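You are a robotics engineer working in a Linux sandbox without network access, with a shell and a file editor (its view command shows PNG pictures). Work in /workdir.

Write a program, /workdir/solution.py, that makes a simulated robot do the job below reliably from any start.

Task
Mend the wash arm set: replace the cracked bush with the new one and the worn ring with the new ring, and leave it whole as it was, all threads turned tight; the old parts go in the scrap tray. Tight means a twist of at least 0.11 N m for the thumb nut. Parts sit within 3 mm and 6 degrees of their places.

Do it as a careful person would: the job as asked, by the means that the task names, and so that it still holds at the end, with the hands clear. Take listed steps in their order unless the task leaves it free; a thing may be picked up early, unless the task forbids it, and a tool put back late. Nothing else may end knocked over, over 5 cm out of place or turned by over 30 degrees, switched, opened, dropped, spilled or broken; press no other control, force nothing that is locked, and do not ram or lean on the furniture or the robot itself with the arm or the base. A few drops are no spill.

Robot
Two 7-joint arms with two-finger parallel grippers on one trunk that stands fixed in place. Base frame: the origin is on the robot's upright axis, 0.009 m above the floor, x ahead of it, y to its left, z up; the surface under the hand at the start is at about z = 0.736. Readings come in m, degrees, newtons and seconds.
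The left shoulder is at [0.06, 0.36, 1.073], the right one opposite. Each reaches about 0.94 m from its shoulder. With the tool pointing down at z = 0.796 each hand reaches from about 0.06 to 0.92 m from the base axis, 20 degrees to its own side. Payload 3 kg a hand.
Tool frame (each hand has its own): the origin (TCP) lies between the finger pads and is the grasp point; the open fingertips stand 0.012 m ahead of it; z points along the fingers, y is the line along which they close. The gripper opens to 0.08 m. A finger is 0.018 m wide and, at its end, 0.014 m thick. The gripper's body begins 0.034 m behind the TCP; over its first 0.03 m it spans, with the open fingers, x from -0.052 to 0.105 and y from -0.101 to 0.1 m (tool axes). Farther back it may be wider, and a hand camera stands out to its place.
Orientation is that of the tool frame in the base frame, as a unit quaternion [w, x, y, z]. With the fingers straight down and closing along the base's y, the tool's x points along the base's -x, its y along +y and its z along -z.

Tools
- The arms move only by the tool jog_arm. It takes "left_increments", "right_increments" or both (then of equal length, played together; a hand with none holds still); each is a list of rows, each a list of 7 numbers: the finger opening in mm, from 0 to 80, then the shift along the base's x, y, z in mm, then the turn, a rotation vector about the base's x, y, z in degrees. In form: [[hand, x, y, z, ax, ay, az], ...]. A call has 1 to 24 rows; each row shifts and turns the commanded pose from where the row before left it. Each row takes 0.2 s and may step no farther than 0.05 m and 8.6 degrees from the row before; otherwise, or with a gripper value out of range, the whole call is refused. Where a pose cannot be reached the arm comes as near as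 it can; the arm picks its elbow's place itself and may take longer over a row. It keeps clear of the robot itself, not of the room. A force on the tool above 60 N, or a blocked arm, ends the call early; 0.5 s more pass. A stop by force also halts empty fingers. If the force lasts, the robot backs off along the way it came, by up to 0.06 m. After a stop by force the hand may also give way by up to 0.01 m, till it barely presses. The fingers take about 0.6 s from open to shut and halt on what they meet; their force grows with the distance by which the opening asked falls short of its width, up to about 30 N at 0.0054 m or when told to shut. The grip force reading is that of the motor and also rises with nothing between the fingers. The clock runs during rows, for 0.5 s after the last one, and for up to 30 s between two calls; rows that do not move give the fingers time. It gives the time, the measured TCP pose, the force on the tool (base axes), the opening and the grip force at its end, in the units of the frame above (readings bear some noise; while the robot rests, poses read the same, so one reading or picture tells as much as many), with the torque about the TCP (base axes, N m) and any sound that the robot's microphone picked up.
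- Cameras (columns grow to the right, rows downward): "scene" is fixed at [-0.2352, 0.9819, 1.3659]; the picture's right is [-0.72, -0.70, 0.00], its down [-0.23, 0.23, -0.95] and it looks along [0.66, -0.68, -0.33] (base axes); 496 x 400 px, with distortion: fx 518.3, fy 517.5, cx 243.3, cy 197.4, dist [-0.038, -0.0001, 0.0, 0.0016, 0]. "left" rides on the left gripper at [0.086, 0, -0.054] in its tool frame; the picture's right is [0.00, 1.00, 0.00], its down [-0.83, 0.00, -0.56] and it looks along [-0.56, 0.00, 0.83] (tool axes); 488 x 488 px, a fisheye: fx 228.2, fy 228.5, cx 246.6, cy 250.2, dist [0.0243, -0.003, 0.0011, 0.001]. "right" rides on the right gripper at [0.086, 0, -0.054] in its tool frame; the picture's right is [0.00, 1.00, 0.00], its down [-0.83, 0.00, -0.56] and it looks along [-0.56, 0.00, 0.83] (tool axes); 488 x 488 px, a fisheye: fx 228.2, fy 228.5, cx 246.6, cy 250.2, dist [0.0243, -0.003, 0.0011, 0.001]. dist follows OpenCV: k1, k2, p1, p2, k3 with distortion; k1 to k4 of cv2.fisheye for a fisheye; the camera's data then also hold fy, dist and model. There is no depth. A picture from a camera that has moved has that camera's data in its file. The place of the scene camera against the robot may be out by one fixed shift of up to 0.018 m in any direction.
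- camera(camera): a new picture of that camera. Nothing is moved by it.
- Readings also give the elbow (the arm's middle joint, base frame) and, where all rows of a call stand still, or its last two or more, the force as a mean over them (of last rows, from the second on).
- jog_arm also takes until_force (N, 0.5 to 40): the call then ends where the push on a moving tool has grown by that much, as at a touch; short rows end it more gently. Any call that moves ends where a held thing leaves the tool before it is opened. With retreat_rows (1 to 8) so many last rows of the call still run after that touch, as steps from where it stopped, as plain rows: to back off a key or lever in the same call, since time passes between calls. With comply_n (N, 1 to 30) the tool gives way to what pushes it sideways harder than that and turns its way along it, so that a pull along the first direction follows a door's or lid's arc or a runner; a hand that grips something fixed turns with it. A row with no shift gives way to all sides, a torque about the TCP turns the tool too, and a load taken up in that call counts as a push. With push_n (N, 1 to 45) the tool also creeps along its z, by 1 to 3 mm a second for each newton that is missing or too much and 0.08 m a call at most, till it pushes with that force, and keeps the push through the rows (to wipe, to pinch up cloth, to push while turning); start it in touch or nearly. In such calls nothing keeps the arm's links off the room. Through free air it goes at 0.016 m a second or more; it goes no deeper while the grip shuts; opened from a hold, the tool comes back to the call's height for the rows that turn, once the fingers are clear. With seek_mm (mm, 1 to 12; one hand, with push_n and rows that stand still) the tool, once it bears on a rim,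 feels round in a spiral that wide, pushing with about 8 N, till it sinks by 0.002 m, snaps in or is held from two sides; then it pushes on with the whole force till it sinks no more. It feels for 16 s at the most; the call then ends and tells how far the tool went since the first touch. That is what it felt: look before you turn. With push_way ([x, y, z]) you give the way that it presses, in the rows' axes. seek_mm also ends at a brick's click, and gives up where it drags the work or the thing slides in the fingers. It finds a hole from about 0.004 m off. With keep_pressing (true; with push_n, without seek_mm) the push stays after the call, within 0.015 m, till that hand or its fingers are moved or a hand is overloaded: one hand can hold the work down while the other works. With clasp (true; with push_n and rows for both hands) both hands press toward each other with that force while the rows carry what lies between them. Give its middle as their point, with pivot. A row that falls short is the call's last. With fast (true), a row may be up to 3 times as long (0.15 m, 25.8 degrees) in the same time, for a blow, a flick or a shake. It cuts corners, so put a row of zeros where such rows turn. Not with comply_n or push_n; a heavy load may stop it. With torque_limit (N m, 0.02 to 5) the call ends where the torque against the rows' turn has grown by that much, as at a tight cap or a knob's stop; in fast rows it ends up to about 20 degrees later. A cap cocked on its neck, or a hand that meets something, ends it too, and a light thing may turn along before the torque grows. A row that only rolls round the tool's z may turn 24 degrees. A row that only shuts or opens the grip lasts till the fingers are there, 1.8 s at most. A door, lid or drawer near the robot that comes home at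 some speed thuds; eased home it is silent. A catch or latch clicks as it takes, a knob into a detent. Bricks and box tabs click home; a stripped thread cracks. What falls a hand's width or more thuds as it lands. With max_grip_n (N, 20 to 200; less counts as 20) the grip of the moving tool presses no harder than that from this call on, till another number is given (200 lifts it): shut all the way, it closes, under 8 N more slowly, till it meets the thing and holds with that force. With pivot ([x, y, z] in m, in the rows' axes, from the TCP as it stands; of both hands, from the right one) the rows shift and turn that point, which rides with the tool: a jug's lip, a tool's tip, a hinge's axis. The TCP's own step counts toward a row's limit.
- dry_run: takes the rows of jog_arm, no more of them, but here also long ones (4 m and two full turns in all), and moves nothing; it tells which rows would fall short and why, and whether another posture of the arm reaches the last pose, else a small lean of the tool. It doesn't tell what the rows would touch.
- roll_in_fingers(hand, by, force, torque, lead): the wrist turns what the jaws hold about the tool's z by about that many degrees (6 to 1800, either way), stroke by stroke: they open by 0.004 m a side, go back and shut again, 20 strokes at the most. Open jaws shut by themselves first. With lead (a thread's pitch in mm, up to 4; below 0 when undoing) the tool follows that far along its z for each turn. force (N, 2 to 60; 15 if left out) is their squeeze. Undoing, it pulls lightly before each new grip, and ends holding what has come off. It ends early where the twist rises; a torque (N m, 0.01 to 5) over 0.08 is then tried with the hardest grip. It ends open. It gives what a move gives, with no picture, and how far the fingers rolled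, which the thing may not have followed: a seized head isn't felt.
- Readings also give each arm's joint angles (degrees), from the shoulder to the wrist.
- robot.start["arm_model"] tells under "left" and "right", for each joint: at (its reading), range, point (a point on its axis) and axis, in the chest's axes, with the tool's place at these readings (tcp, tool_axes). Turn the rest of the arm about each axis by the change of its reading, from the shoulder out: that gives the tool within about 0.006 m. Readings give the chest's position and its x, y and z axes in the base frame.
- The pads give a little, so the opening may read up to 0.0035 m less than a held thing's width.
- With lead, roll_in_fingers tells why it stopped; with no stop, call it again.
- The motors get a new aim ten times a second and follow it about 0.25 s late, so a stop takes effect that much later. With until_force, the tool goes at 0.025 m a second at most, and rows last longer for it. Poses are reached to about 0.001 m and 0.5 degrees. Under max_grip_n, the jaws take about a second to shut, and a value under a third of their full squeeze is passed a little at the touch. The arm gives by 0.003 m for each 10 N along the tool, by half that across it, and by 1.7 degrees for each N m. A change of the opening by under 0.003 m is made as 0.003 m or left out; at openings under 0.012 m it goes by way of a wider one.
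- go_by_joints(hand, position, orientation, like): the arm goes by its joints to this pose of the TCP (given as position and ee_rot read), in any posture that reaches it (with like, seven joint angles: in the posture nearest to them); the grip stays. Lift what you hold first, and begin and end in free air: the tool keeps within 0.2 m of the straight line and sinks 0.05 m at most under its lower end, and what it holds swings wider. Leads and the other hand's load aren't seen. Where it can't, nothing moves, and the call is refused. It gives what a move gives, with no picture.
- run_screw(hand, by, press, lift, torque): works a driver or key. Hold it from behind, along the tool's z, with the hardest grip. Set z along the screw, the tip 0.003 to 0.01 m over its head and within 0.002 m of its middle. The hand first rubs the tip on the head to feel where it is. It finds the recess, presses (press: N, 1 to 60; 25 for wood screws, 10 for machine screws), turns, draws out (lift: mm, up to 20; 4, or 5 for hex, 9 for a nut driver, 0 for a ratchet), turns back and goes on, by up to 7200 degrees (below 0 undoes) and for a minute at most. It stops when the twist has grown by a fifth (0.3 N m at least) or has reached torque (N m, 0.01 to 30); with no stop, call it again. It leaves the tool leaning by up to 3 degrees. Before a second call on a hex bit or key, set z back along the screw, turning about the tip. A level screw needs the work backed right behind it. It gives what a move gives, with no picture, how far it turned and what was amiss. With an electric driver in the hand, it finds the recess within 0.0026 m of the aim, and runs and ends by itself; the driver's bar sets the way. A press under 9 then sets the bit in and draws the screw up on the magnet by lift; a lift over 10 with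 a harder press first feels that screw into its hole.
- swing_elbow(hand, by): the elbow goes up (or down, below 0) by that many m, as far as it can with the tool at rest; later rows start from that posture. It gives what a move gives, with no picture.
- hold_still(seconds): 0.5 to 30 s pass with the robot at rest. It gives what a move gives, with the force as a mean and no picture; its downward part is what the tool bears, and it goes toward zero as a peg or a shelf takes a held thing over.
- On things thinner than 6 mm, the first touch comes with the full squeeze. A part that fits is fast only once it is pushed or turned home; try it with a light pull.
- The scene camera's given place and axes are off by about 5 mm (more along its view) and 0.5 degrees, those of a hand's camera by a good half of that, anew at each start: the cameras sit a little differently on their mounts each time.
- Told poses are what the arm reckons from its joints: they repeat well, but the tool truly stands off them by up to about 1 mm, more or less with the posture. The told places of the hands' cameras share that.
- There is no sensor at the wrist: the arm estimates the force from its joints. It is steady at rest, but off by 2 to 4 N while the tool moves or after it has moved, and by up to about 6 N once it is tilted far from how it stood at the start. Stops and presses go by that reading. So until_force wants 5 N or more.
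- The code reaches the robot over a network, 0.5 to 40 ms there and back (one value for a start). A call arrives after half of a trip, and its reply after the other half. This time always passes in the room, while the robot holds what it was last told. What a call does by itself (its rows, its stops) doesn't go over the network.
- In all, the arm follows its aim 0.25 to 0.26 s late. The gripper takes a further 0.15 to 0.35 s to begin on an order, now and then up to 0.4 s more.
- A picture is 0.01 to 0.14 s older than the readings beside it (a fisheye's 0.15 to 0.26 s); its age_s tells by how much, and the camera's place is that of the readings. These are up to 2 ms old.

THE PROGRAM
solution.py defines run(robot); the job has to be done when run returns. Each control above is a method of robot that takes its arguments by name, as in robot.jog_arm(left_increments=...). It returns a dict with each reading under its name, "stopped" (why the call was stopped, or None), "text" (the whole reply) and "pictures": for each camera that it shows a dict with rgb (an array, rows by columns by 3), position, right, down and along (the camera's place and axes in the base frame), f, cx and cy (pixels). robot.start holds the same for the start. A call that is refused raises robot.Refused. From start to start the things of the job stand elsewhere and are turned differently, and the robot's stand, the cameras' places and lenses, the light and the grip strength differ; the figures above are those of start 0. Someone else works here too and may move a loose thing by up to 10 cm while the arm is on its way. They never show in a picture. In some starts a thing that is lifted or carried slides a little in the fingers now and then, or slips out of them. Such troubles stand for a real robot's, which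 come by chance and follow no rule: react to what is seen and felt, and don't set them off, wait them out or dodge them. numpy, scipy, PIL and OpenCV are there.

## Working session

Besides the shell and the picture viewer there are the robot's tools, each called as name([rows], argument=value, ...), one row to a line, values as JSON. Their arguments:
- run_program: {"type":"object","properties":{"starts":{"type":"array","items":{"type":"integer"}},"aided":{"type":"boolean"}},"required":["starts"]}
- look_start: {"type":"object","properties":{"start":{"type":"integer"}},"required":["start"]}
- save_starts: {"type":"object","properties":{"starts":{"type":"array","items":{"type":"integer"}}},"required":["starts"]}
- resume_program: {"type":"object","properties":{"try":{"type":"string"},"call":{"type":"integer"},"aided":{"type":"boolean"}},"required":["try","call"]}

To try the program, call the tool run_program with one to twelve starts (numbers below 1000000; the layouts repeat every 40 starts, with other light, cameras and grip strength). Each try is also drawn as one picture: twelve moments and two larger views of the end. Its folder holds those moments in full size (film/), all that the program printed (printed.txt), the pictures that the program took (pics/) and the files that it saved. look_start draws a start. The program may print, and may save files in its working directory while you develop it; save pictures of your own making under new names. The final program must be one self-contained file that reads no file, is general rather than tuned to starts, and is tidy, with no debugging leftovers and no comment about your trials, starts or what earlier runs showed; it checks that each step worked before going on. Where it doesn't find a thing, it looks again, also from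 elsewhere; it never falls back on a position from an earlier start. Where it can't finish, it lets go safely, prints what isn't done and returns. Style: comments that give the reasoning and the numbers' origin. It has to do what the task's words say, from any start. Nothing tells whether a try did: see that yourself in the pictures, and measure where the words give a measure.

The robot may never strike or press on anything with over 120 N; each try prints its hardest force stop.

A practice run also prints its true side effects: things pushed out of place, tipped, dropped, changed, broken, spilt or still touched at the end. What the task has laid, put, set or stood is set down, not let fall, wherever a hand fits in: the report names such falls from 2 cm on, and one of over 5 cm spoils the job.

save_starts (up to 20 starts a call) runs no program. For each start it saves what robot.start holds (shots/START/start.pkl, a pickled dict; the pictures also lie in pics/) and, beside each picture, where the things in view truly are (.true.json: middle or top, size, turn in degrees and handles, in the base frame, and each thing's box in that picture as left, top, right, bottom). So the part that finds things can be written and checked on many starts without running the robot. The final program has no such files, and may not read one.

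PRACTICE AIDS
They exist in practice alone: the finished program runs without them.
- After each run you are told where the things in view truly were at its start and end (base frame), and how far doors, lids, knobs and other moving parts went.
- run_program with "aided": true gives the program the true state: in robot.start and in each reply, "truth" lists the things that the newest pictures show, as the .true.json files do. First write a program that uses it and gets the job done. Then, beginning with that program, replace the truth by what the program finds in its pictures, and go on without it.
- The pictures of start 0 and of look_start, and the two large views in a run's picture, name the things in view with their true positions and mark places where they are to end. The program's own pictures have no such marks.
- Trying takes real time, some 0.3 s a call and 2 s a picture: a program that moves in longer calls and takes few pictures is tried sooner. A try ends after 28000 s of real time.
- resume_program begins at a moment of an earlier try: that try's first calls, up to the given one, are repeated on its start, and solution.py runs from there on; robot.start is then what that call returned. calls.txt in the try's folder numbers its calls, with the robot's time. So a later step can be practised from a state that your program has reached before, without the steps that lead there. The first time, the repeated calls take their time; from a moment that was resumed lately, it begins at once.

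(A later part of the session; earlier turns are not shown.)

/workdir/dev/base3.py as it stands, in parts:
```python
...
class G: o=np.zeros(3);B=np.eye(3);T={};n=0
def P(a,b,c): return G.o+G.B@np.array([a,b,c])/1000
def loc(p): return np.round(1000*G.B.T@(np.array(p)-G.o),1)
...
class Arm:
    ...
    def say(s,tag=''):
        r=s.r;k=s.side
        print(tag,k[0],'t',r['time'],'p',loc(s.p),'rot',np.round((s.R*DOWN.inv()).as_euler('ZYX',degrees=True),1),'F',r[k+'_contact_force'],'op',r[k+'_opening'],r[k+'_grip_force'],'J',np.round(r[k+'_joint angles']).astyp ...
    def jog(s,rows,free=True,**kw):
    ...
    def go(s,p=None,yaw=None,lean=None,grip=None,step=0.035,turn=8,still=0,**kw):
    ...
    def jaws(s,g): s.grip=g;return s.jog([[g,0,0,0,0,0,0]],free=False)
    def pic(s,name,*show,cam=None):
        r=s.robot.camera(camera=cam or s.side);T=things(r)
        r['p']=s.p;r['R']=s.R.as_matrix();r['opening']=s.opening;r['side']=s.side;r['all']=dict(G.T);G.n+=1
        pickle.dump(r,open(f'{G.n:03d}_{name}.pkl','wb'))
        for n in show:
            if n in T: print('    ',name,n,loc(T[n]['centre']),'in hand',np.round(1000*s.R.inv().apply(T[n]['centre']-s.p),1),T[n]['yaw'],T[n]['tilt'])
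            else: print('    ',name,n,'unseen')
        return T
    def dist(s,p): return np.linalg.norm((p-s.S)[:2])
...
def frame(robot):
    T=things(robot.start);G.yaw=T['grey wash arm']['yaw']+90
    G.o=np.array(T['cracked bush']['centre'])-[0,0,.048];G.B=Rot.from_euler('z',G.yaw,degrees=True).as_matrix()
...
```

```bash
cd /workdir; sed -i "s/a not in('text',/a not in('head pan, tilt','text',/; s/(r\['stopped'\] or '')\[:110\]/('TOUCH' if 'as much as was asked' in (r['stopped'] or '') else (r['stopped'] or '')[:300])/" dev/base3.py
cat > dev/e7.py <<'E'
N,RA,WR,WA,CB,NB,NR,ST='thumb nut','steel rinse arm','worn ring','grey wash arm','cracked bush','new bush','new ring','service stand'
def at(n): return np.array(G.T[n]['centre'])
def flat(p,h): return np.array([p[0],p[1],G.o[2]+h/1000])
def run(robot):
    frame(robot);T0=dict(G.T)
    L=Arm(robot,'left');Rr=Arm(robot,'right')
    H,O=(L,Rr) if L.dist(G.o)<Rr.dist(G.o) else (Rr,L)
    O.go([.45,.42*O.sg,1.05],step=.045);O.pic('away')
    H.go(P(-60,0,230),G.yaw,step=.045);H.pic('survey')
    H.go(P(0,0,175),G.yaw);H.pic('nutA');H.go(yaw=G.yaw-90*H.sg);H.pic('nutB');H.jaws(30);H.pic('nutB30');H.go(yaw=G.yaw-180*H.sg,grip=60);H.pic('nutC')
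    H.go(P(-150,0,175),yaw=G.yaw-90*H.sg,grip=70);H.pic('front')
    if H is Rr: H.go([.45,-.42,1.05],step=.045);H=L;H.go(P(-150,100,175),yaw=G.yaw-45,grip=70)
    for n,h,spot in ((NB,6,P(-150,0,0)),(NR,8,P(-280,30,0)),(NB,6,P(-130,-60,0)),(NR,8,P(-150,30,0))):
        b=at(n)
        if H.dist(b)>.78 or (loc(b)[0]>-100 and loc(b)[1]<260): continue
        H.go(flat(b,160),yaw=G.yaw);H.pic('far');b=at(n);H.go(flat(b,70));H.pic('lie',n)
        if np.linalg.norm(at(n)-b)>.003: print('MOVED');H.go(flat(b,160));continue
        H.go(b+h*Z);H.pic('at');H.jaws(0);H.pic('grip',n)
        if H.opening<.01: print('MISSED');H.go(flat(b,160),grip=70);continue
        for k,p in enumerate([flat(b,170),P(-30,20,170),flat(spot,170),flat(spot,28)]):
            H.go(p);H.pic('held',*([n] if k==3 or H.r['stopped'] else []))
            if H.opening<.01: H.say('LOST');H.pic('lost',n);break
        else: H.go(flat(spot,0),until_force=6)
        H.jaws(70);H.go(flat(H.cp,160));H.pic('after',n)
    for n in T0:
        if n not in (NB,NR) and np.linalg.norm(at(n)-T0[n]['centre'])>.003: print('CHANGED',n,loc(at(n)))
E
cat dev/base3.py dev/e7.py > solution.py; cat >> solution.py <<'E'
_run=run
def run(robot):
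    import sys,io
    out=sys.stdout;sys.stdout=open('log.txt','w')
    try:_run(robot)
    finally: sys.stdout.close();sys.stdout=out
E
```

```text
(no output)
```

run_program(starts=[2,6,9,10,12,13,19,25], aided=true)

```text
start 2: the program ran to its end; ended at 89 s after 94 calls; force stops 0; side effects: none; picture: runs/010_start2/film.png
truly, at the start (base frame, m): new bush middle [0.601, 0.333, 0.767], turned -138.0 degrees; grey wash arm middle [0.738, 0.144, 0.829], turned -90.0 degrees; new ring middle [0.525, 0.316, 0.764], turned -72.0 degrees; steel rinse arm middle [0.738, 0.144, 0.868], turned -90.0 degrees; thumb nut middle [0.738, 0.144, 0.889], turned -90.0 degrees; cracked bush middle [0.738, 0.144, 0.807], turned -90.0 degrees; worn ring middle [0.738, 0.144, 0.85], turned -90.0 degrees; scrap tray top [0.635, -0.167, 0.763], turned -90.0 degrees; scrap tray middle [0.635, -0.167, 0.774], turned -90.0 degrees
truly, at the end (base frame, m): new bush middle [0.609, 0.084, 0.767], turned -137.0 degrees; grey wash arm middle [0.738, 0.144, 0.829], turned -90.0 degrees; new ring middle [0.588, 0.175, 0.766], turned -72.0 degrees; steel rinse arm middle [0.738, 0.144, 0.868], turned -90.0 degrees; thumb nut middle [0.738, 0.144, 0.889], turned -90.0 degrees; cracked bush middle [0.738, 0.144, 0.807], turned -90.0 degrees; worn ring middle [0.738, 0.144, 0.85], turned -90.0 degrees; scrap tray top [0.635, -0.167, 0.763], turned -90.0 degrees; green kit board middle [0.708, 0.143, 0.756], turned -90.0 degrees; service stand middle [0.738, 0.144, 0.825], turned -90.0 degrees; scrap tray middle [0.635, -0.167, 0.774], turned -90.0 degrees; wash arm leaflet middle [0.982, 0.146, 0.885], turned -90.0 degrees; red crew t-shirt middle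 [0.799, -0.418, 0.796], its own corners (two of the hem, then the upper outer ends) [[0.706, -0.427, 0.756], [0.809, -0.4, 0.754], [0.72, -0.548, 0.765], [0.73, -0.359, 0.754]], the middle of its top edge [0.91, -0.449, 0.757], 12% lying open

start 6: the program ran to its end; ended at 84 s after 94 calls; force stops 0; side effects: none; picture: runs/010_start6/film.png
truly, at the start (base frame, m): new bush middle [0.548, 0.267, 0.763], turned 136.0 degrees; grey wash arm middle [0.727, 0.008, 0.826], turned -98.0 degrees; new ring middle [0.643, 0.214, 0.763], turned -84.0 degrees; steel rinse arm middle [0.727, 0.008, 0.865], turned -98.0 degrees; thumb nut middle [0.727, 0.008, 0.886], turned -98.0 degrees; cracked bush middle [0.727, 0.008, 0.804], turned -98.0 degrees; worn ring middle [0.727, 0.008, 0.847], turned -98.0 degrees; scrap tray top [0.582, -0.285, 0.76], turned -98.0 degrees; scrap tray middle [0.582, -0.285, 0.771], turned -98.0 degrees; service stand middle [0.727, 0.008, 0.823], turned -98.0 degrees; green kit board middle [0.698, 0.012, 0.753], turned -98.0 degrees
truly, at the end (base frame, m): new bush middle [0.59, -0.033, 0.764], turned 136.0 degrees; grey wash arm middle [0.727, 0.008, 0.826], turned -98.0 degrees; new ring middle [0.583, 0.059, 0.763], turned -84.0 degrees; steel rinse arm middle [0.727, 0.008, 0.865], turned -98.0 degrees; thumb nut middle [0.727, 0.008, 0.886], turned -98.0 degrees; cracked bush middle [0.727, 0.008, 0.804], turned -98.0 degrees; worn ring middle [0.727, 0.008, 0.847], turned -98.0 degrees; scrap tray top [0.582, -0.285, 0.76], turned -98.0 degrees; green kit board middle [0.698, 0.012, 0.753], turned -98.0 degrees; service stand middle [0.727, 0.008, 0.823], turned -98.0 degrees; scrap tray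 middle [0.582, -0.285, 0.771], turned -98.0 degrees; red crew t-shirt middle [0.709, -0.557, 0.794], its own corners (two of the hem, then the upper outer ends) [[0.615, -0.552, 0.753], [0.721, -0.54, 0.752], [0.612, -0.673, 0.762], [0.649, -0.488, 0.751]], the middle of its top edge [0.814, -0.603, 0.755], 12% lying open; wash arm leaflet middle [0.97, -0.024, 0.883], turned -98.0 degrees

start 9: the program ran to its end; ended at 84 s after 90 calls; force stops 0; side effects: none; picture: runs/010_start9/film.png
truly, at the start (base frame, m): new bush middle [0.689, 0.226, 0.753], turned -130.0 degrees; grey wash arm middle [0.801, -0.055, 0.815], turned -102.0 degrees; new ring middle [0.734, 0.135, 0.752], turned 92.0 degrees; steel rinse arm middle [0.801, -0.055, 0.854], turned -102.0 degrees; thumb nut middle [0.801, -0.055, 0.875], turned -102.0 degrees; cracked bush middle [0.801, -0.055, 0.793], turned -102.0 degrees; worn ring middle [0.801, -0.055, 0.836], turned -102.0 degrees; scrap tray top [0.635, -0.337, 0.749], turned -102.0 degrees; scrap tray middle [0.635, -0.337, 0.76], turned -102.0 degrees
truly, at the end (base frame, m): new bush middle [0.662, -0.086, 0.753], turned -110.0 degrees; grey wash arm middle [0.801, -0.055, 0.815], turned -102.0 degrees; new ring middle [0.662, 0.006, 0.752], turned 92.0 degrees; steel rinse arm middle [0.801, -0.055, 0.854], turned -102.0 degrees; thumb nut middle [0.801, -0.055, 0.875], turned -102.0 degrees; cracked bush middle [0.801, -0.055, 0.793], turned -102.0 degrees; worn ring middle [0.801, -0.055, 0.836], turned -102.0 degrees; scrap tray top [0.635, -0.337, 0.749], turned -102.0 degrees; green kit board middle [0.772, -0.049, 0.742], turned -102.0 degrees; service stand middle [0.801, -0.055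, 0.811], turned -102.0 degrees; scrap tray middle [0.635, -0.337, 0.76], turned -102.0 degrees; wash arm leaflet middle [1.041, -0.106, 0.872], turned -102.0 degrees; red crew t-shirt middle [0.741, -0.617, 0.783], its own corners (two of the hem, then the upper outer ends) [[0.648, -0.606, 0.742], [0.755, -0.602, 0.74], [0.636, -0.727, 0.751], [0.686, -0.545, 0.74]], the middle of its top edge [0.842, -0.671, 0.743], 12% lying open

start 10: the program ran to its end; ended at 85 s after 94 calls; force stops 0; side effects: none; picture: runs/010_start10/film.png
truly, at the start (base frame, m): new bush middle [0.551, 0.298, 0.76], turned -104.0 degrees; grey wash arm middle [0.706, 0.071, 0.822], turned -94.0 degrees; new ring middle [0.514, 0.214, 0.759], turned -36.0 degrees; steel rinse arm middle [0.706, 0.071, 0.861], turned -94.0 degrees; thumb nut middle [0.706, 0.071, 0.882], turned -94.0 degrees; cracked bush middle [0.706, 0.071, 0.8], turned -94.0 degrees; worn ring middle [0.706, 0.071, 0.843], turned -94.0 degrees; scrap tray top [0.582, -0.232, 0.756], turned -94.0 degrees; scrap tray middle [0.582, -0.232, 0.767], turned -94.0 degrees; red crew t-shirt middle [0.728, -0.494, 0.79], its own corners (two of the hem, then the upper outer ends) [[0.634, -0.496, 0.749], [0.739, -0.476, 0.748], [0.64, -0.617, 0.758], [0.663, -0.43, 0.747]], the middle of its top edge [0.836, -0.532, 0.751], 12% lying open
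truly, at the end (base frame, m): new bush middle [0.572, 0.019, 0.76], turned -106.0 degrees; grey wash arm middle [0.706, 0.071, 0.822], turned -94.0 degrees; new ring middle [0.558, 0.111, 0.759], turned -36.0 degrees; steel rinse arm middle [0.706, 0.071, 0.861], turned -94.0 degrees; thumb nut middle [0.706, 0.071, 0.882], turned -94.0 degrees; cracked bush middle [0.706, 0.071, 0.8], turned -94.0 degrees; worn ring middle [0.706, 0.071, 0.843], turned -94.0 degrees; scrap tray top [0.582, -0.232, 0.756], turned -94.0 degrees; green kit board middle [0.676, 0.073, 0.749], turned -94.0 degrees; service stand middle [0.706, 0.071, 0.819], turned -94.0 degrees; scrap tray middle [0.582, -0.232, 0.767], turned -94.0 degrees; red crew t-shirt middle [0.728, -0.494, 0.79], its own corners (two of the hem, then the upper outer ends) [[0.634, -0.496, 0.749], [0.739, -0.476, 0.748], [0.64, -0.617, 0.758], [0.663, -0.43, 0.747]], the middle of its top edge [0.836, -0.532, 0.751], 12% lying open; wash arm leaflet middle [0.95, 0.056, 0.879], turned -94.0 degrees

start 12: the program ran to its end; ended at 81 s after 94 calls; force stops 0; side effects: none; picture: runs/010_start12/film.png
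truly, at the start (base frame, m): new bush middle [0.607, 0.114, 0.753], turned 121.0 degrees; grey wash arm middle [0.788, 0.039, 0.815], turned -80.0 degrees; new ring middle [0.546, 0.212, 0.751], turned -172.0 degrees; steel rinse arm middle [0.788, 0.039, 0.854], turned -80.0 degrees; thumb nut middle [0.788, 0.039, 0.875], turned -80.0 degrees; cracked bush middle [0.788, 0.039, 0.793], turned -80.0 degrees; worn ring middle [0.788, 0.039, 0.836], turned -80.0 degrees; scrap tray top [0.739, -0.285, 0.749], turned -80.0 degrees; scrap tray middle [0.739, -0.285, 0.76], turned -80.0 degrees
truly, at the end (base frame, m): new bush middle [0.67, -0.043, 0.753], turned 121.0 degrees; grey wash arm middle [0.788, 0.039, 0.815], turned -80.0 degrees; new ring middle [0.635, 0.042, 0.752], turned 167.0 degrees; steel rinse arm middle [0.788, 0.039, 0.854], turned -80.0 degrees; thumb nut middle [0.788, 0.039, 0.875], turned -80.0 degrees; cracked bush middle [0.788, 0.039, 0.793], turned -80.0 degrees; worn ring middle [0.788, 0.039, 0.836], turned -80.0 degrees; scrap tray top [0.739, -0.285, 0.749], turned -80.0 degrees; green kit board middle [0.758, 0.034, 0.742], turned -80.0 degrees; service stand middle [0.788, 0.039, 0.811], turned -80.0 degrees; scrap tray middle [0.739, -0.285, 0.76], turned -80.0 degrees; wash arm leaflet middle [1.029, 0.082, 0.871], turned -80.0 degrees

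start 13: the program ran to its end; ended at 84 s after 96 calls; force stops 0; side effects: none; picture: runs/010_start13/film.png
truly, at the start (base frame, m): new bush middle [0.59, 0.222, 0.767], turned -15.0 degrees; grey wash arm middle [0.705, -0.033, 0.829], turned -97.0 degrees; new ring middle [0.564, 0.115, 0.766], turned -49.0 degrees; steel rinse arm middle [0.705, -0.033, 0.868], turned -97.0 degrees; thumb nut middle [0.705, -0.033, 0.889], turned -97.0 degrees; cracked bush middle [0.705, -0.033, 0.807], turned -97.0 degrees; worn ring middle [0.705, -0.033, 0.85], turned -97.0 degrees; scrap tray top [0.563, -0.328, 0.763], turned -97.0 degrees; scrap tray middle [0.563, -0.328, 0.774], turned -97.0 degrees; service stand middle [0.705, -0.033, 0.826], turned -97.0 degrees; green kit board middle [0.676, -0.029, 0.756], turned -97.0 degrees
truly, at the end (base frame, m): new bush middle [0.569, -0.077, 0.767], turned -15.0 degrees; grey wash arm middle [0.705, -0.033, 0.829], turned -97.0 degrees; new ring middle [0.559, 0.015, 0.766], turned -50.0 degrees; steel rinse arm middle [0.705, -0.033, 0.868], turned -97.0 degrees; thumb nut middle [0.705, -0.033, 0.889], turned -97.0 degrees; cracked bush middle [0.705, -0.033, 0.807], turned -97.0 degrees; worn ring middle [0.705, -0.033, 0.85], turned -97.0 degrees; scrap tray top [0.563, -0.328, 0.763], turned -97.0 degrees; green kit board middle [0.676, -0.029, 0.756], turned -97.0 degrees; service stand middle [0.705, -0.033, 0.826], turned -97.0 degrees; scrap tray middle [0.563, -0.328, 0.774], turned -97.0 degrees; red crew t-shirt middle [0.693, -0.598, 0.797], its own corners (two of the hem, then the upper outer ends) [[0.599, -0.594, 0.756], [0.705, -0.581, 0.755], [0.597, -0.716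, 0.765], [0.632, -0.53, 0.754]], the middle of its top edge [0.798, -0.643, 0.758], 12% lying open; wash arm leaflet middle [0.948, -0.063, 0.886], turned -97.0 degrees

start 19: the program ran to its end; ended at 83 s after 94 calls; force stops 0; side effects: none; picture: runs/010_start19/film.png
truly, at the start (base frame, m): new bush middle [0.481, 0.184, 0.755], turned -116.0 degrees; grey wash arm middle [0.702, 0.108, 0.818], turned -84.0 degrees; new ring middle [0.543, 0.226, 0.755], turned 146.0 degrees; steel rinse arm middle [0.702, 0.108, 0.857], turned -84.0 degrees; thumb nut middle [0.702, 0.108, 0.879], turned -84.0 degrees; cracked bush middle [0.702, 0.108, 0.796], turned -84.0 degrees; worn ring middle [0.702, 0.108, 0.839], turned -84.0 degrees; scrap tray top [0.631, -0.212, 0.752], turned -84.0 degrees; scrap tray middle [0.631, -0.212, 0.763], turned -84.0 degrees; green kit board middle [0.672, 0.105, 0.745], turned -84.0 degrees; service stand middle [0.702, 0.108, 0.815], turned -84.0 degrees
truly, at the end (base frame, m): new bush middle [0.579, 0.034, 0.756], turned -116.0 degrees; grey wash arm middle [0.702, 0.108, 0.818], turned -84.0 degrees; new ring middle [0.549, 0.122, 0.755], turned 145.0 degrees; steel rinse arm middle [0.702, 0.108, 0.857], turned -84.0 degrees; thumb nut middle [0.702, 0.108, 0.879], turned -84.0 degrees; cracked bush middle [0.702, 0.108, 0.796], turned -84.0 degrees; worn ring middle [0.702, 0.108, 0.839], turned -84.0 degrees; scrap tray top [0.631, -0.212, 0.752], turned -84.0 degrees; green kit board middle [0.672, 0.105, 0.745], turned -84.0 degrees; service stand middle [0.702, 0.108, 0.815], turned -84.0 degrees; scrap tray middle [0.631, -0.212, 0.763], turned -84.0 degrees; wash arm leaflet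 middle [0.945, 0.134, 0.875], turned -84.0 degrees

start 25: the program ran to its end; ended at 85 s after 96 calls; force stops 0; side effects: none; picture: runs/010_start25/film.png
truly, at the start (base frame, m): new bush middle [0.546, 0.154, 0.751], turned 140.0 degrees; grey wash arm middle [0.772, -0.037, 0.813], turned -76.0 degrees; new ring middle [0.636, 0.07, 0.75], turned 162.0 degrees; steel rinse arm middle [0.772, -0.037, 0.852], turned -76.0 degrees; thumb nut middle [0.772, -0.037, 0.873], turned -76.0 degrees; cracked bush middle [0.772, -0.037, 0.791], turned -76.0 degrees; worn ring middle [0.772, -0.037, 0.834], turned -76.0 degrees; scrap tray top [0.746, -0.363, 0.747], turned -76.0 degrees; scrap tray middle [0.746, -0.363, 0.758], turned -76.0 degrees
truly, at the end (base frame, m): new bush middle [0.661, -0.126, 0.751], turned 141.0 degrees; grey wash arm middle [0.772, -0.037, 0.813], turned -76.0 degrees; new ring middle [0.62, -0.044, 0.75], turned 162.0 degrees; steel rinse arm middle [0.772, -0.037, 0.852], turned -76.0 degrees; thumb nut middle [0.772, -0.037, 0.873], turned -76.0 degrees; cracked bush middle [0.772, -0.037, 0.791], turned -76.0 degrees; worn ring middle [0.772, -0.037, 0.834], turned -76.0 degrees; scrap tray top [0.746, -0.363, 0.747], turned -76.0 degrees; green kit board middle [0.743, -0.044, 0.74], turned -76.0 degrees; service stand middle [0.772, -0.037, 0.81], turned -76.0 degrees; scrap tray middle [0.746, -0.363, 0.758], turned -76.0 degrees; wash arm leaflet middle [1.009, 0.023, 0.87], turned -76.0 degrees
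```

```bash
cd /workdir && ls && ls dev && ls runs && for s in 2 6 9 10 12 13 19 25; do ls -la --time-style=full-iso runs/010_start$s/*.pkl | sed -n '1p;$p' | awk '{print $7,$9}'; done
```

```text
dev
pics
runs
shots
solution.py
start0
truth.py
base.py
base2.py
base3.py
e1.py
e2.py
e3.py
e4.py
e5.py
e6.py
e7.py
geo.py
k1.py
kin.py
mont.py
003_start0
004_start0
005_start0
006_start0
007_start0
008_start0
009_start28
010_start10
010_start12
010_start13
010_start19
010_start2
010_start25
010_start6
010_start9
08:00:56.236257589 runs/010_start2/001_away.pkl
08:03:24.237493338 runs/010_start2/043_after.pkl
08:00:59.878244694 runs/010_start6/001_away.pkl
08:03:26.190103464 runs/010_start6/043_after.pkl
08:00:58.532880102 runs/010_start9/001_away.pkl
08:03:23.451315065 runs/010_start9/041_after.pkl
08:01:24.128748279 runs/010_start10/001_away.pkl
08:03:49.714527691 runs/010_start10/043_after.pkl
08:00:59.282571348 runs/010_start12/001_away.pkl
08:03:06.869920775 runs/010_start12/044_after.pkl
08:01:20.228627020 runs/010_start13/001_away.pkl
08:03:40.327635516 runs/010_start13/043_after.pkl
08:01:23.405094742 runs/010_start19/001_away.pkl
08:03:51.371130795 runs/010_start19/043_after.pkl
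08:01:23.745339595 runs/010_start25/001_away.pkl
08:03:45.824982168 runs/010_start25/043_after.pkl
```

```bash
cd /workdir && cat dev/base3.py && cat dev/e7.py
```

```text
import numpy as np, pickle, time
from scipy.spatial.transform import Rotation as Rot
np.set_printoptions(suppress=True,linewidth=200)
def quat_R(q): return Rot.from_quat([q[1],q[2],q[3],q[0]])
DOWN=Rot.from_matrix(np.diag([-1.,1,-1]))
def down(yaw,lean=0):
    return Rot.from_euler('z',yaw,degrees=True)*Rot.from_euler('y',lean,degrees=True)*DOWN
class G: o=np.zeros(3);B=np.eye(3);T={};n=0
def P(a,b,c): return G.o+G.B@np.array([a,b,c])/1000
def loc(p): return np.round(1000*G.B.T@(np.array(p)-G.o),1)
def things(r):
    T={t['name']:t for t in r['truth'] if 'centre' in t};G.T.update(T);return T
class Arm:
    def __init__(s,robot,side):
        s.robot=robot;s.side=side;s.take(robot.start);s.grip=80;s.cp=s.p.copy();s.cR=s.R;s.n=1;s.yaw=0;s.lean=0
        s.sg=1 if side=='left' else -1;s.S=np.array([.06,.36*s.sg,1.073])
    def take(s,r):
        s.r=r;k=s.side
        s.p=np.array(r[k+'_position']);s.R=quat_R(r[k+'_ee_rot']);s.F=np.array(r[k+'_contact_force']);s.M=np.array(r[k+'_moment']);s.opening=r[k+'_opening']
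        return r
    def sync(s): s.cp=s.p.copy();s.cR=s.R;s.n=1
    def say(s,tag=''):
        r=s.r;k=s.side
        print(tag,k[0],'t',r['time'],'p',loc(s.p),'rot',np.round((s.R*DOWN.inv()).as_euler('ZYX',degrees=True),1),'F',r[k+'_contact_force'],'op',r[k+'_opening'],r[k+'_grip_force'],'J',np.round(r[k+'_joint angles']).astype(int),('TOUCH' if 'as much as was asked' in (r['stopped'] or '') else (r['stopped'] or '')[:300]),{a:b for a,b in r.items() if not a.startswith(('left_','right_','chest','stop')) and 'joints allow' not in a and a not in('head pan, tilt','text','pictures','truth','time','stopped','arm_model')} or '')
    def jog(s,rows,free=True,**kw):
        r=s.take(s.robot.jog_arm(**{s.side+'_increments':[[float(v) for v in r] for r in rows]},**kw))
        p0=s.cp.copy()
        for w in rows: s.cp=s.cp+np.array(w[1:4])/1000;s.cR=Rot.from_rotvec(w[4:],degrees=True)*s.cR
        e=s.p-s.cp;w=(s.R*s.cR.inv()).as_rotvec()
        d=s.cp-p0
        if r['stopped'] and np.linalg.norm(w)<0.02 and np.linalg.norm(d)>0.001:
            d/=np.linalg.norm(d);s.cp+=d*(e@d);s.n=2
            if np.linalg.norm(s.p-s.cp)>0.003:s.sync()
        elif np.linalg.norm(e)>0.003 or np.linalg.norm(w)>0.03: s.sync()
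        elif free:
            s.n=min(s.n+1,6);s.cp+=e/s.n;s.cR=Rot.from_rotvec(w/s.n)*s.cR
        if r['stopped'] or any('reach' in k or 'sound' in k or 'heard' in k for k in r): s.say('  !')
        return r
    def go(s,p=None,yaw=None,lean=None,grip=None,step=0.035,turn=8,still=0,**kw):
        p=s.cp.copy() if p is None else np.array(p,float); yaw=s.yaw if yaw is None else yaw; lean=s.lean if lean is None else lean
        if grip is not None: s.grip=grip
        d=p-s.cp
        n=max(1,int(np.ceil(np.linalg.norm(d)/step)),int(np.ceil(np.hypot(yaw-s.yaw,lean-s.lean)/turn)))
        err=(s.cR*down(s.yaw,s.lean).inv()).as_rotvec();n+=int(np.degrees(np.linalg.norm(err))/0.5>n)*(1+int(np.degrees(np.linalg.norm(err))/6))
        rows=[];R0=s.cR
        for i in range(1,n+1):
            R1=Rot.from_rotvec(err*(1-i/n))*down(s.yaw+(yaw-s.yaw)*i/n,s.lean+(lean-s.lean)*i/n)
            rows.append([s.grip,*(d*1000/n),*(R1*R0.inv()).as_rotvec(degrees=True)]);R0=R1
        rows+=[[s.grip,0,0,0,0,0,0]]*still
        s.yaw=yaw;s.lean=lean
        for i in range(0,len(rows),24):
            r=s.jog(rows[i:i+24],**kw)
            if r['stopped']: break
        return r
    def jaws(s,g): s.grip=g;return s.jog([[g,0,0,0,0,0,0]],free=False)
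    def pic(s,name,*show,cam=None):
        r=s.robot.camera(camera=cam or s.side);T=things(r)
        r['p']=s.p;r['R']=s.R.as_matrix();r['opening']=s.opening;r['side']=s.side;r['all']=dict(G.T);G.n+=1
        pickle.dump(r,open(f'{G.n:03d}_{name}.pkl','wb'))
        for n in show:
            if n in T: print('    ',name,n,loc(T[n]['centre']),'in hand',np.round(1000*s.R.inv().apply(T[n]['centre']-s.p),1),T[n]['yaw'],T[n]['tilt'])
            else: print('    ',name,n,'unseen')
        return T
    def dist(s,p): return np.linalg.norm((p-s.S)[:2])
    def az(s,p): d=p-s.S;return np.degrees(np.arctan2(d[1],d[0]))
def frame(robot):
    T=things(robot.start);G.yaw=T['grey wash arm']['yaw']+90
    G.o=np.array(T['cracked bush']['centre'])-[0,0,.048];G.B=Rot.from_euler('z',G.yaw,degrees=True).as_matrix()
Z=np.array([0,0,.001])
N,RA,WR,WA,CB,NB,NR,ST='thumb nut','steel rinse arm','worn ring','grey wash arm','cracked bush','new bush','new ring','service stand'
def at(n): return np.array(G.T[n]['centre'])
def flat(p,h): return np.array([p[0],p[1],G.o[2]+h/1000])
def run(robot):
    frame(robot);T0=dict(G.T)
    L=Arm(robot,'left');Rr=Arm(robot,'right')
    H,O=(L,Rr) if L.dist(G.o)<Rr.dist(G.o) else (Rr,L)
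    O.go([.45,.42*O.sg,1.05],step=.045);O.pic('away')
    H.go(P(-60,0,230),G.yaw,step=.045);H.pic('survey')
    H.go(P(0,0,175),G.yaw);H.pic('nutA');H.go(yaw=G.yaw-90*H.sg);H.pic('nutB');H.jaws(30);H.pic('nutB30');H.go(yaw=G.yaw-180*H.sg,grip=60);H.pic('nutC')
    H.go(P(-150,0,175),yaw=G.yaw-90*H.sg,grip=70);H.pic('front')
    if H is Rr: H.go([.45,-.42,1.05],step=.045);H=L;H.go(P(-150,100,175),yaw=G.yaw-45,grip=70)
    for n,h,spot in ((NB,6,P(-150,0,0)),(NR,8,P(-280,30,0)),(NB,6,P(-130,-60,0)),(NR,8,P(-150,30,0))):
        b=at(n)
        if H.dist(b)>.78 or (loc(b)[0]>-100 and loc(b)[1]<260): continue
        H.go(flat(b,160),yaw=G.yaw);H.pic('far');b=at(n);H.go(flat(b,70));H.pic('lie',n)
        if np.linalg.norm(at(n)-b)>.003: print('MOVED');H.go(flat(b,160));continue
        H.go(b+h*Z);H.pic('at');H.jaws(0);H.pic('grip',n)
        if H.opening<.01: print('MISSED');H.go(flat(b,160),grip=70);continue
        for k,p in enumerate([flat(b,170),P(-30,20,170),flat(spot,170),flat(spot,28)]):
            H.go(p);H.pic('held',*([n] if k==3 or H.r['stopped'] else []))
            if H.opening<.01: H.say('LOST');H.pic('lost',n);break
        else: H.go(flat(spot,0),until_force=6)
        H.jaws(70);H.go(flat(H.cp,160));H.pic('after',n)
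    for n in T0:
        if n not in (NB,NR) and np.linalg.norm(at(n)-T0[n]['centre'])>.003: print('CHANGED',n,loc(at(n)))
```

```bash
cd /workdir && cat dev/e6.py && cat dev/geo.py && cat dev/mont.py && cat dev/kin.py && cat truth.py
```

```text
N,RA,WR,WA,CB,NB,NR,ST='thumb nut','steel rinse arm','worn ring','grey wash arm','cracked bush','new bush','new ring','service stand'
def at(n): return np.array(G.T[n]['centre'])
def flat(p,h): return np.array([p[0],p[1],G.o[2]+h/1000])
def run(robot):
    frame(robot)
    L=Arm(robot,'left');Rr=Arm(robot,'right');H=L;Y=G.yaw-90
    Rr.go([.45,-.42,1.05])
    def put(p,h,tag,n,op=60):
        H.go(flat(H.cp,165));H.go(flat(p,165));H.go(flat(p,h+12));H.go(flat(p,h-10),until_force=6);H.jaws(op);H.go(flat(p,70));H.pic(tag,n)
    H.go(P(-40,0,190),G.yaw);H.pic('nutA',N);H.go(P(-10,20,175),Y,grip=56);H.pic('nutB');H.go(P(0,0,165));H.pic('nutC');H.go(P(0,0,136.5),step=.012);H.say('at nut')
    for i in range(5):
        H.jaws(0);
        try: H.jog([[0,0,0,.08,0,0,22.5]]*6,free=False)
        except robot.Refused as e: print(e);H.jog([[0,0,0,0,0,0,22.5]]*6,free=False)
        H.say('stroke');print(H.M);H.jaws(50);H.jog([[50,0,0,0,0,0,-22.5]]*6);H.pic('st',N,RA)
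    for i in range(8):
        r=H.take(robot.roll_in_fingers(hand='left',by=-360,lead=-1.25,force=30));H.sync();H.say('roll');H.pic('roll',N,ST)
        if r['stopped']:break
        H.go(flat(G.o,loc(H.p)[2]))
    H.go(P(0,0,165),step=.01);H.pic('nutheld',N);put(P(-60,340,0),16,'nutpark',N)
    H.go(flat(H.cp,165));H.go(P(0,0,165));H.pic('rinse',RA);H.go(P(0,0,113));H.jaws(0);H.go(P(0,0,155),until_force=15);H.pic('rinseheld',RA)
    put(P(80,250,0),14,'rinsepark',RA)
    H.go(flat(H.cp,165));H.go(P(0,0,160));H.pic('ring');H.go(P(0,0,110));H.go(P(0,0,101),until_force=6);H.jaws(0);H.go(P(0,0,160),until_force=15);H.pic('ringheld',WR)
    put(P(-280,-120,0),11,'ringpark',WR)
    s=69
    H.go(flat(H.cp,165));H.go(P(0,s,160));H.pic('wash');H.go(P(0,s,100));H.pic('wash');H.go(P(0,s,69),until_force=6);H.say('at blade');H.pic('wash',WA)
    H.go(P(0,50,69),until_force=5,step=.003);H.say('fwd touch');H.go(P(0,s,69));H.pic('wash',ST)
    H.jaws(0);H.say('grip');H.pic('washgrip',WA)
    H.go(P(0,s,160),until_force=15);H.say('lift');H.pic('washheld',WA,ST)
    for d,e in ((0,0),(1.5,0),(0,1.5),(0,-1.5)):
        H.go(P(d,s+e,150));H.go(P(d,s+e,95),until_force=8);H.say(f'ins {d} {e}');H.pic('washin',WA);H.go(P(d,s+e,150),until_force=12);H.say('out');H.pic('washheld',WA,ST)
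    put(P(-130,-30,0),13,'washpark',WA,70)
    H.go(P(-130,-30,180));yl=H.az(G.o)-195;H.go(yaw=yl+30);H.go(yaw=yl,lean=47);H.say('lean')
    u=np.array([np.cos(np.radians(yl)),np.sin(np.radians(yl)),0])/1000
    H.go(flat(G.o,160)+u*4);H.pic('bush',CB,ST);c=at(CB)
    Q=lambda b,h,d=0:flat(c,h)+u*b+[0,d/1000,0]
    H.go(Q(4,160));H.go(Q(4,100));H.pic('bush');H.go(Q(4,55),until_force=6);H.say('at bush');H.pic('bush')
    H.go(Q(-8,55),until_force=5,step=.002);H.say('fwd touch');H.go(Q(4,55));H.pic('bush',CB,ST);c=at(CB);H.go(Q(4,55))
    H.jaws(0);H.say('grip')
    H.go(Q(4,160),until_force=12);H.say('lift');H.pic('bushheld',CB,ST)
    put(P(-280,-40,0),10,'bushpark',CB,70);H.say()
    b=at(NB);H.go(flat(b,70)+3*u);H.pic('newbush',NB);b=at(NB);H.go(b+25*Z+3*u);H.go(b+3*u,until_force=6);H.say('touch');H.go(H.cp+1.5*Z);H.jaws(0);H.go(flat(H.cp,160));H.pic('newbushheld',NB)
    H.go(Q(3,160))
    for d in (3.5,2,0):
        H.go(Q(3,155,d));H.pic('bushover',NB);H.go(Q(3,115,d),until_force=8);H.say(f'ins {d}');H.pic('bushin',NB,ST)
        if d:H.go(Q(3,155,d))
    H.go(Q(3,45),until_force=8);H.jaws(64);H.pic('bushset',NB);H.go(Q(10,170));H.go(P(-100,0,170));H.go(yaw=yl+30,lean=0);H.go(yaw=Y)
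    w=at(WA)+G.B@[0,s/1000,0];H.go(flat(w,60));H.pic('washlie',WA);w=at(WA)+G.B@[0,s/1000,0];H.go(flat(w,40));H.go(flat(w,14),until_force=6);H.jaws(0);H.go(flat(w,160));H.go(P(-50,s,160));H.pic('washheld',WA,ST)
    c=at(ST);d=H.p-at(WA);H.go(flat(c+d,152));H.go(flat(c+d,60),until_force=8);H.jaws(56);H.go(flat(H.cp,160));H.pic('washset',WA,ST)
    for n,h,hs in ((NR,9,95),(RA,3,105),(N,6.5,138)):
        b=at(n);H.go(flat(b,160));H.go(flat(b,60));H.pic('lie',n);b=at(n);H.go(flat(b,40));H.go(b+h*Z,until_force=6);H.jaws(0);H.go(flat(b,165));H.go(P(-30,0,165));H.pic('held',n,ST)
        c=at(ST);d=H.p-at(n);H.go(flat(c+d,156));H.pic('over',n);H.go(flat(c+d,hs),until_force=8);H.pic('in',n)
        if n!=N: H.jaws(56);H.go(flat(H.cp,160));H.pic('set',n,ST)
    for i in range(9):
        r=H.take(robot.roll_in_fingers(hand='left',by=360,lead=1.25,force=30,torque=0.16));H.sync();H.say('roll');H.pic('roll',N,ST,RA)
        if r['stopped']:print(r['text']);break
        H.go(flat(c,loc(H.p)[2]))
    H.jaws(60);H.go(flat(c,165));H.go(P(-60,0,175),G.yaw);H.pic('end',N,RA,NR,WA,NB,ST)
import numpy as np,pickle,cv2
from PIL import Image
from scipy.spatial.transform import Rotation as Rot
def quat_R(q): return Rot.from_quat([q[1],q[2],q[3],q[0]])
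def ld(f):
    r=pickle.load(open(f,'rb')); return r,list(r['pictures'].values())[0]
def proj(c,P):
    d=np.asarray(P)-c['position']; x=d@c['right'];y=d@c['down'];z=d@c['along']
    r=np.hypot(x,y)+1e-12; t=np.arctan2(r,z);k=c['dist'];t2=t*t
    td=t*(1+t2*(k[0]+t2*(k[1]+t2*(k[2]+t2*k[3]))))
    return np.stack([c['cx']+c['f']*td*x/r,c['cy']+c['fy']*td*y/r],-1)
def ortho(c,o,u,v,ur,vr,res=0.25,grid=10):
    # u to the right, v up; mm
    U,V=np.meshgrid(np.arange(ur[0],ur[1],res),np.arange(vr[1],vr[0],-res))
    P=np.asarray(o)+U[...,None]*np.asarray(u)/1000+V[...,None]*np.asarray(v)/1000
    m=proj(c,P).astype(np.float32)
    im=cv2.remap(c['rgb'],m[...,0],m[...,1],cv2.INTER_CUBIC)
    if grid:
        ov=im.copy()
        for a in range(int(np.ceil(ur[0]/grid))*grid,int(ur[1]),grid):
            x=int(round((a-ur[0])/res)); cv2.line(ov,(x,0),(x,9999),(255,0,0) if a==0 else (0,255,255),1)
        for a in range(int(np.ceil(vr[0]/grid))*grid,int(vr[1]),grid):
            y=int(round((vr[1]-a)/res)); cv2.line(ov,(0,y),(9999,y),(255,0,0) if a==0 else (0,255,255),1)
        im=cv2.addWeighted(im,0.72,ov,0.28,0)
        for a in range(int(np.ceil(ur[0]/grid))*grid,int(ur[1]),grid):
            cv2.putText(im,str(a),(int((a-ur[0])/res)+1,10),0,0.33,(255,255,0),1)
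        for a in range(int(np.ceil(vr[0]/grid))*grid,int(vr[1]),grid):
            cv2.putText(im,str(a),(1,int((vr[1]-a)/res)-1),0,0.33,(255,255,0),1)
    return im
import sys,pickle,numpy as np,cv2
from PIL import Image
def load(f):
    if f.endswith('.pkl'):
        r=pickle.load(open(f,'rb')); return list(r['pictures'].values())[0]['rgb']
    return np.array(Image.open(f).convert('RGB'))
def mont(ims,out,cols=3,scale=1,labels=None):
    h=max(i.shape[0] for i in ims);w=max(i.shape[1] for i in ims)
    h=int(h*scale);w=int(w*scale)
    rows=-(-len(ims)//cols)
    M=np.zeros((rows*h,cols*w,3),np.uint8)
    for k,i in enumerate(ims):
        i=cv2.resize(np.ascontiguousarray(i),(int(i.shape[1]*scale),int(i.shape[0]*scale)),interpolation=cv2.INTER_CUBIC if scale>=1 else cv2.INTER_AREA)
        if labels: cv2.putText(i,str(labels[k]),(3,14),0,0.45,(255,255,0),1)
        M[k//cols*h:k//cols*h+i.shape[0],k%cols*w:k%cols*w+i.shape[1]]=i
    Image.fromarray(M).save(out)
if __name__=='__main__':
    out,cols,scale=sys.argv[1],int(sys.argv[2]),float(sys.argv[3])
    mont([load(f)[::-1,::-1] if 'scene' not in f and 'film' not in f else load(f) for f in sys.argv[4:]],out,cols,scale,[f.split('/')[-1] for f in sys.argv[4:]])
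import sys;sys.path.insert(0,'/workdir')
import numpy as np
from scipy.spatial.transform import Rotation as Rot
from truth import *
from base import down
class Kin:
    def __init__(s,st,side):
        m=st['arm_model'][side];s.at=np.radians(m['at']);s.rng=np.radians(m['range'])
        c=np.array(st['chest position'])
        s.pt=np.array(m['point'])+c;s.ax=np.array(m['axis']);s.ax/=np.linalg.norm(s.ax,axis=1)[:,None];s.tcp=np.array(m['tcp'])+c;s.R=np.array(m['tool_axes']).T
    def fk(s,q):
        R=np.eye(3);t=np.zeros(3);P=[];A=[]
        Q=Rot.from_rotvec(s.ax*(q-s.at)[:,None]).as_matrix()
        for i in range(7):
            P.append(R@s.pt[i]+t);A.append(R@s.ax[i])
            t=t+R@(s.pt[i]-Q[i]@s.pt[i]);R=R@Q[i]
        return R@s.tcp+t,R@s.R,np.array(P),np.array(A)
    def ik(s,q,p,R,it=12):
        for _ in range(it):
            x,X,P,A=s.fk(q)
            e=np.r_[p-x,0.3*Rot.from_matrix(R@X.T).as_rotvec()]
            if np.linalg.norm(e)<1e-4:break
            J=np.vstack([np.cross(A,x-P).T,0.3*A.T])
            q=np.clip(q+J.T@np.linalg.solve(J@J.T+1e-4*np.eye(6),e),s.rng[:,0],s.rng[:,1]);q[3]=max(q[3],np.radians(26))
        return q,np.linalg.norm(e)
    def path(s,q,p,R):
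        x,X,_,_=s.fk(q);X=Rot.from_matrix(X);w=(R*X.inv()).as_rotvec();n=int(max(np.linalg.norm(p-x)/0.03,np.linalg.norm(w)/0.1))+1
        E=0
        for i in range(1,n+1):
            q,e=s.ik(q,x+(p-x)*i/n,(Rot.from_rotvec(w*i/n)*X).as_matrix());E=max(E,e)
        return q,E
import json,glob,pickle
def truth(s):
    T={}
    for f in glob.glob(f'/workdir/shots/{s}/pics/*.true.json'):
        for t in json.load(open(f))['things']:
            if 'centre' in t: T[t['name']]=t
    return T
def start(s): return pickle.load(open(f'/workdir/shots/{s}/start.pkl','rb'))
```

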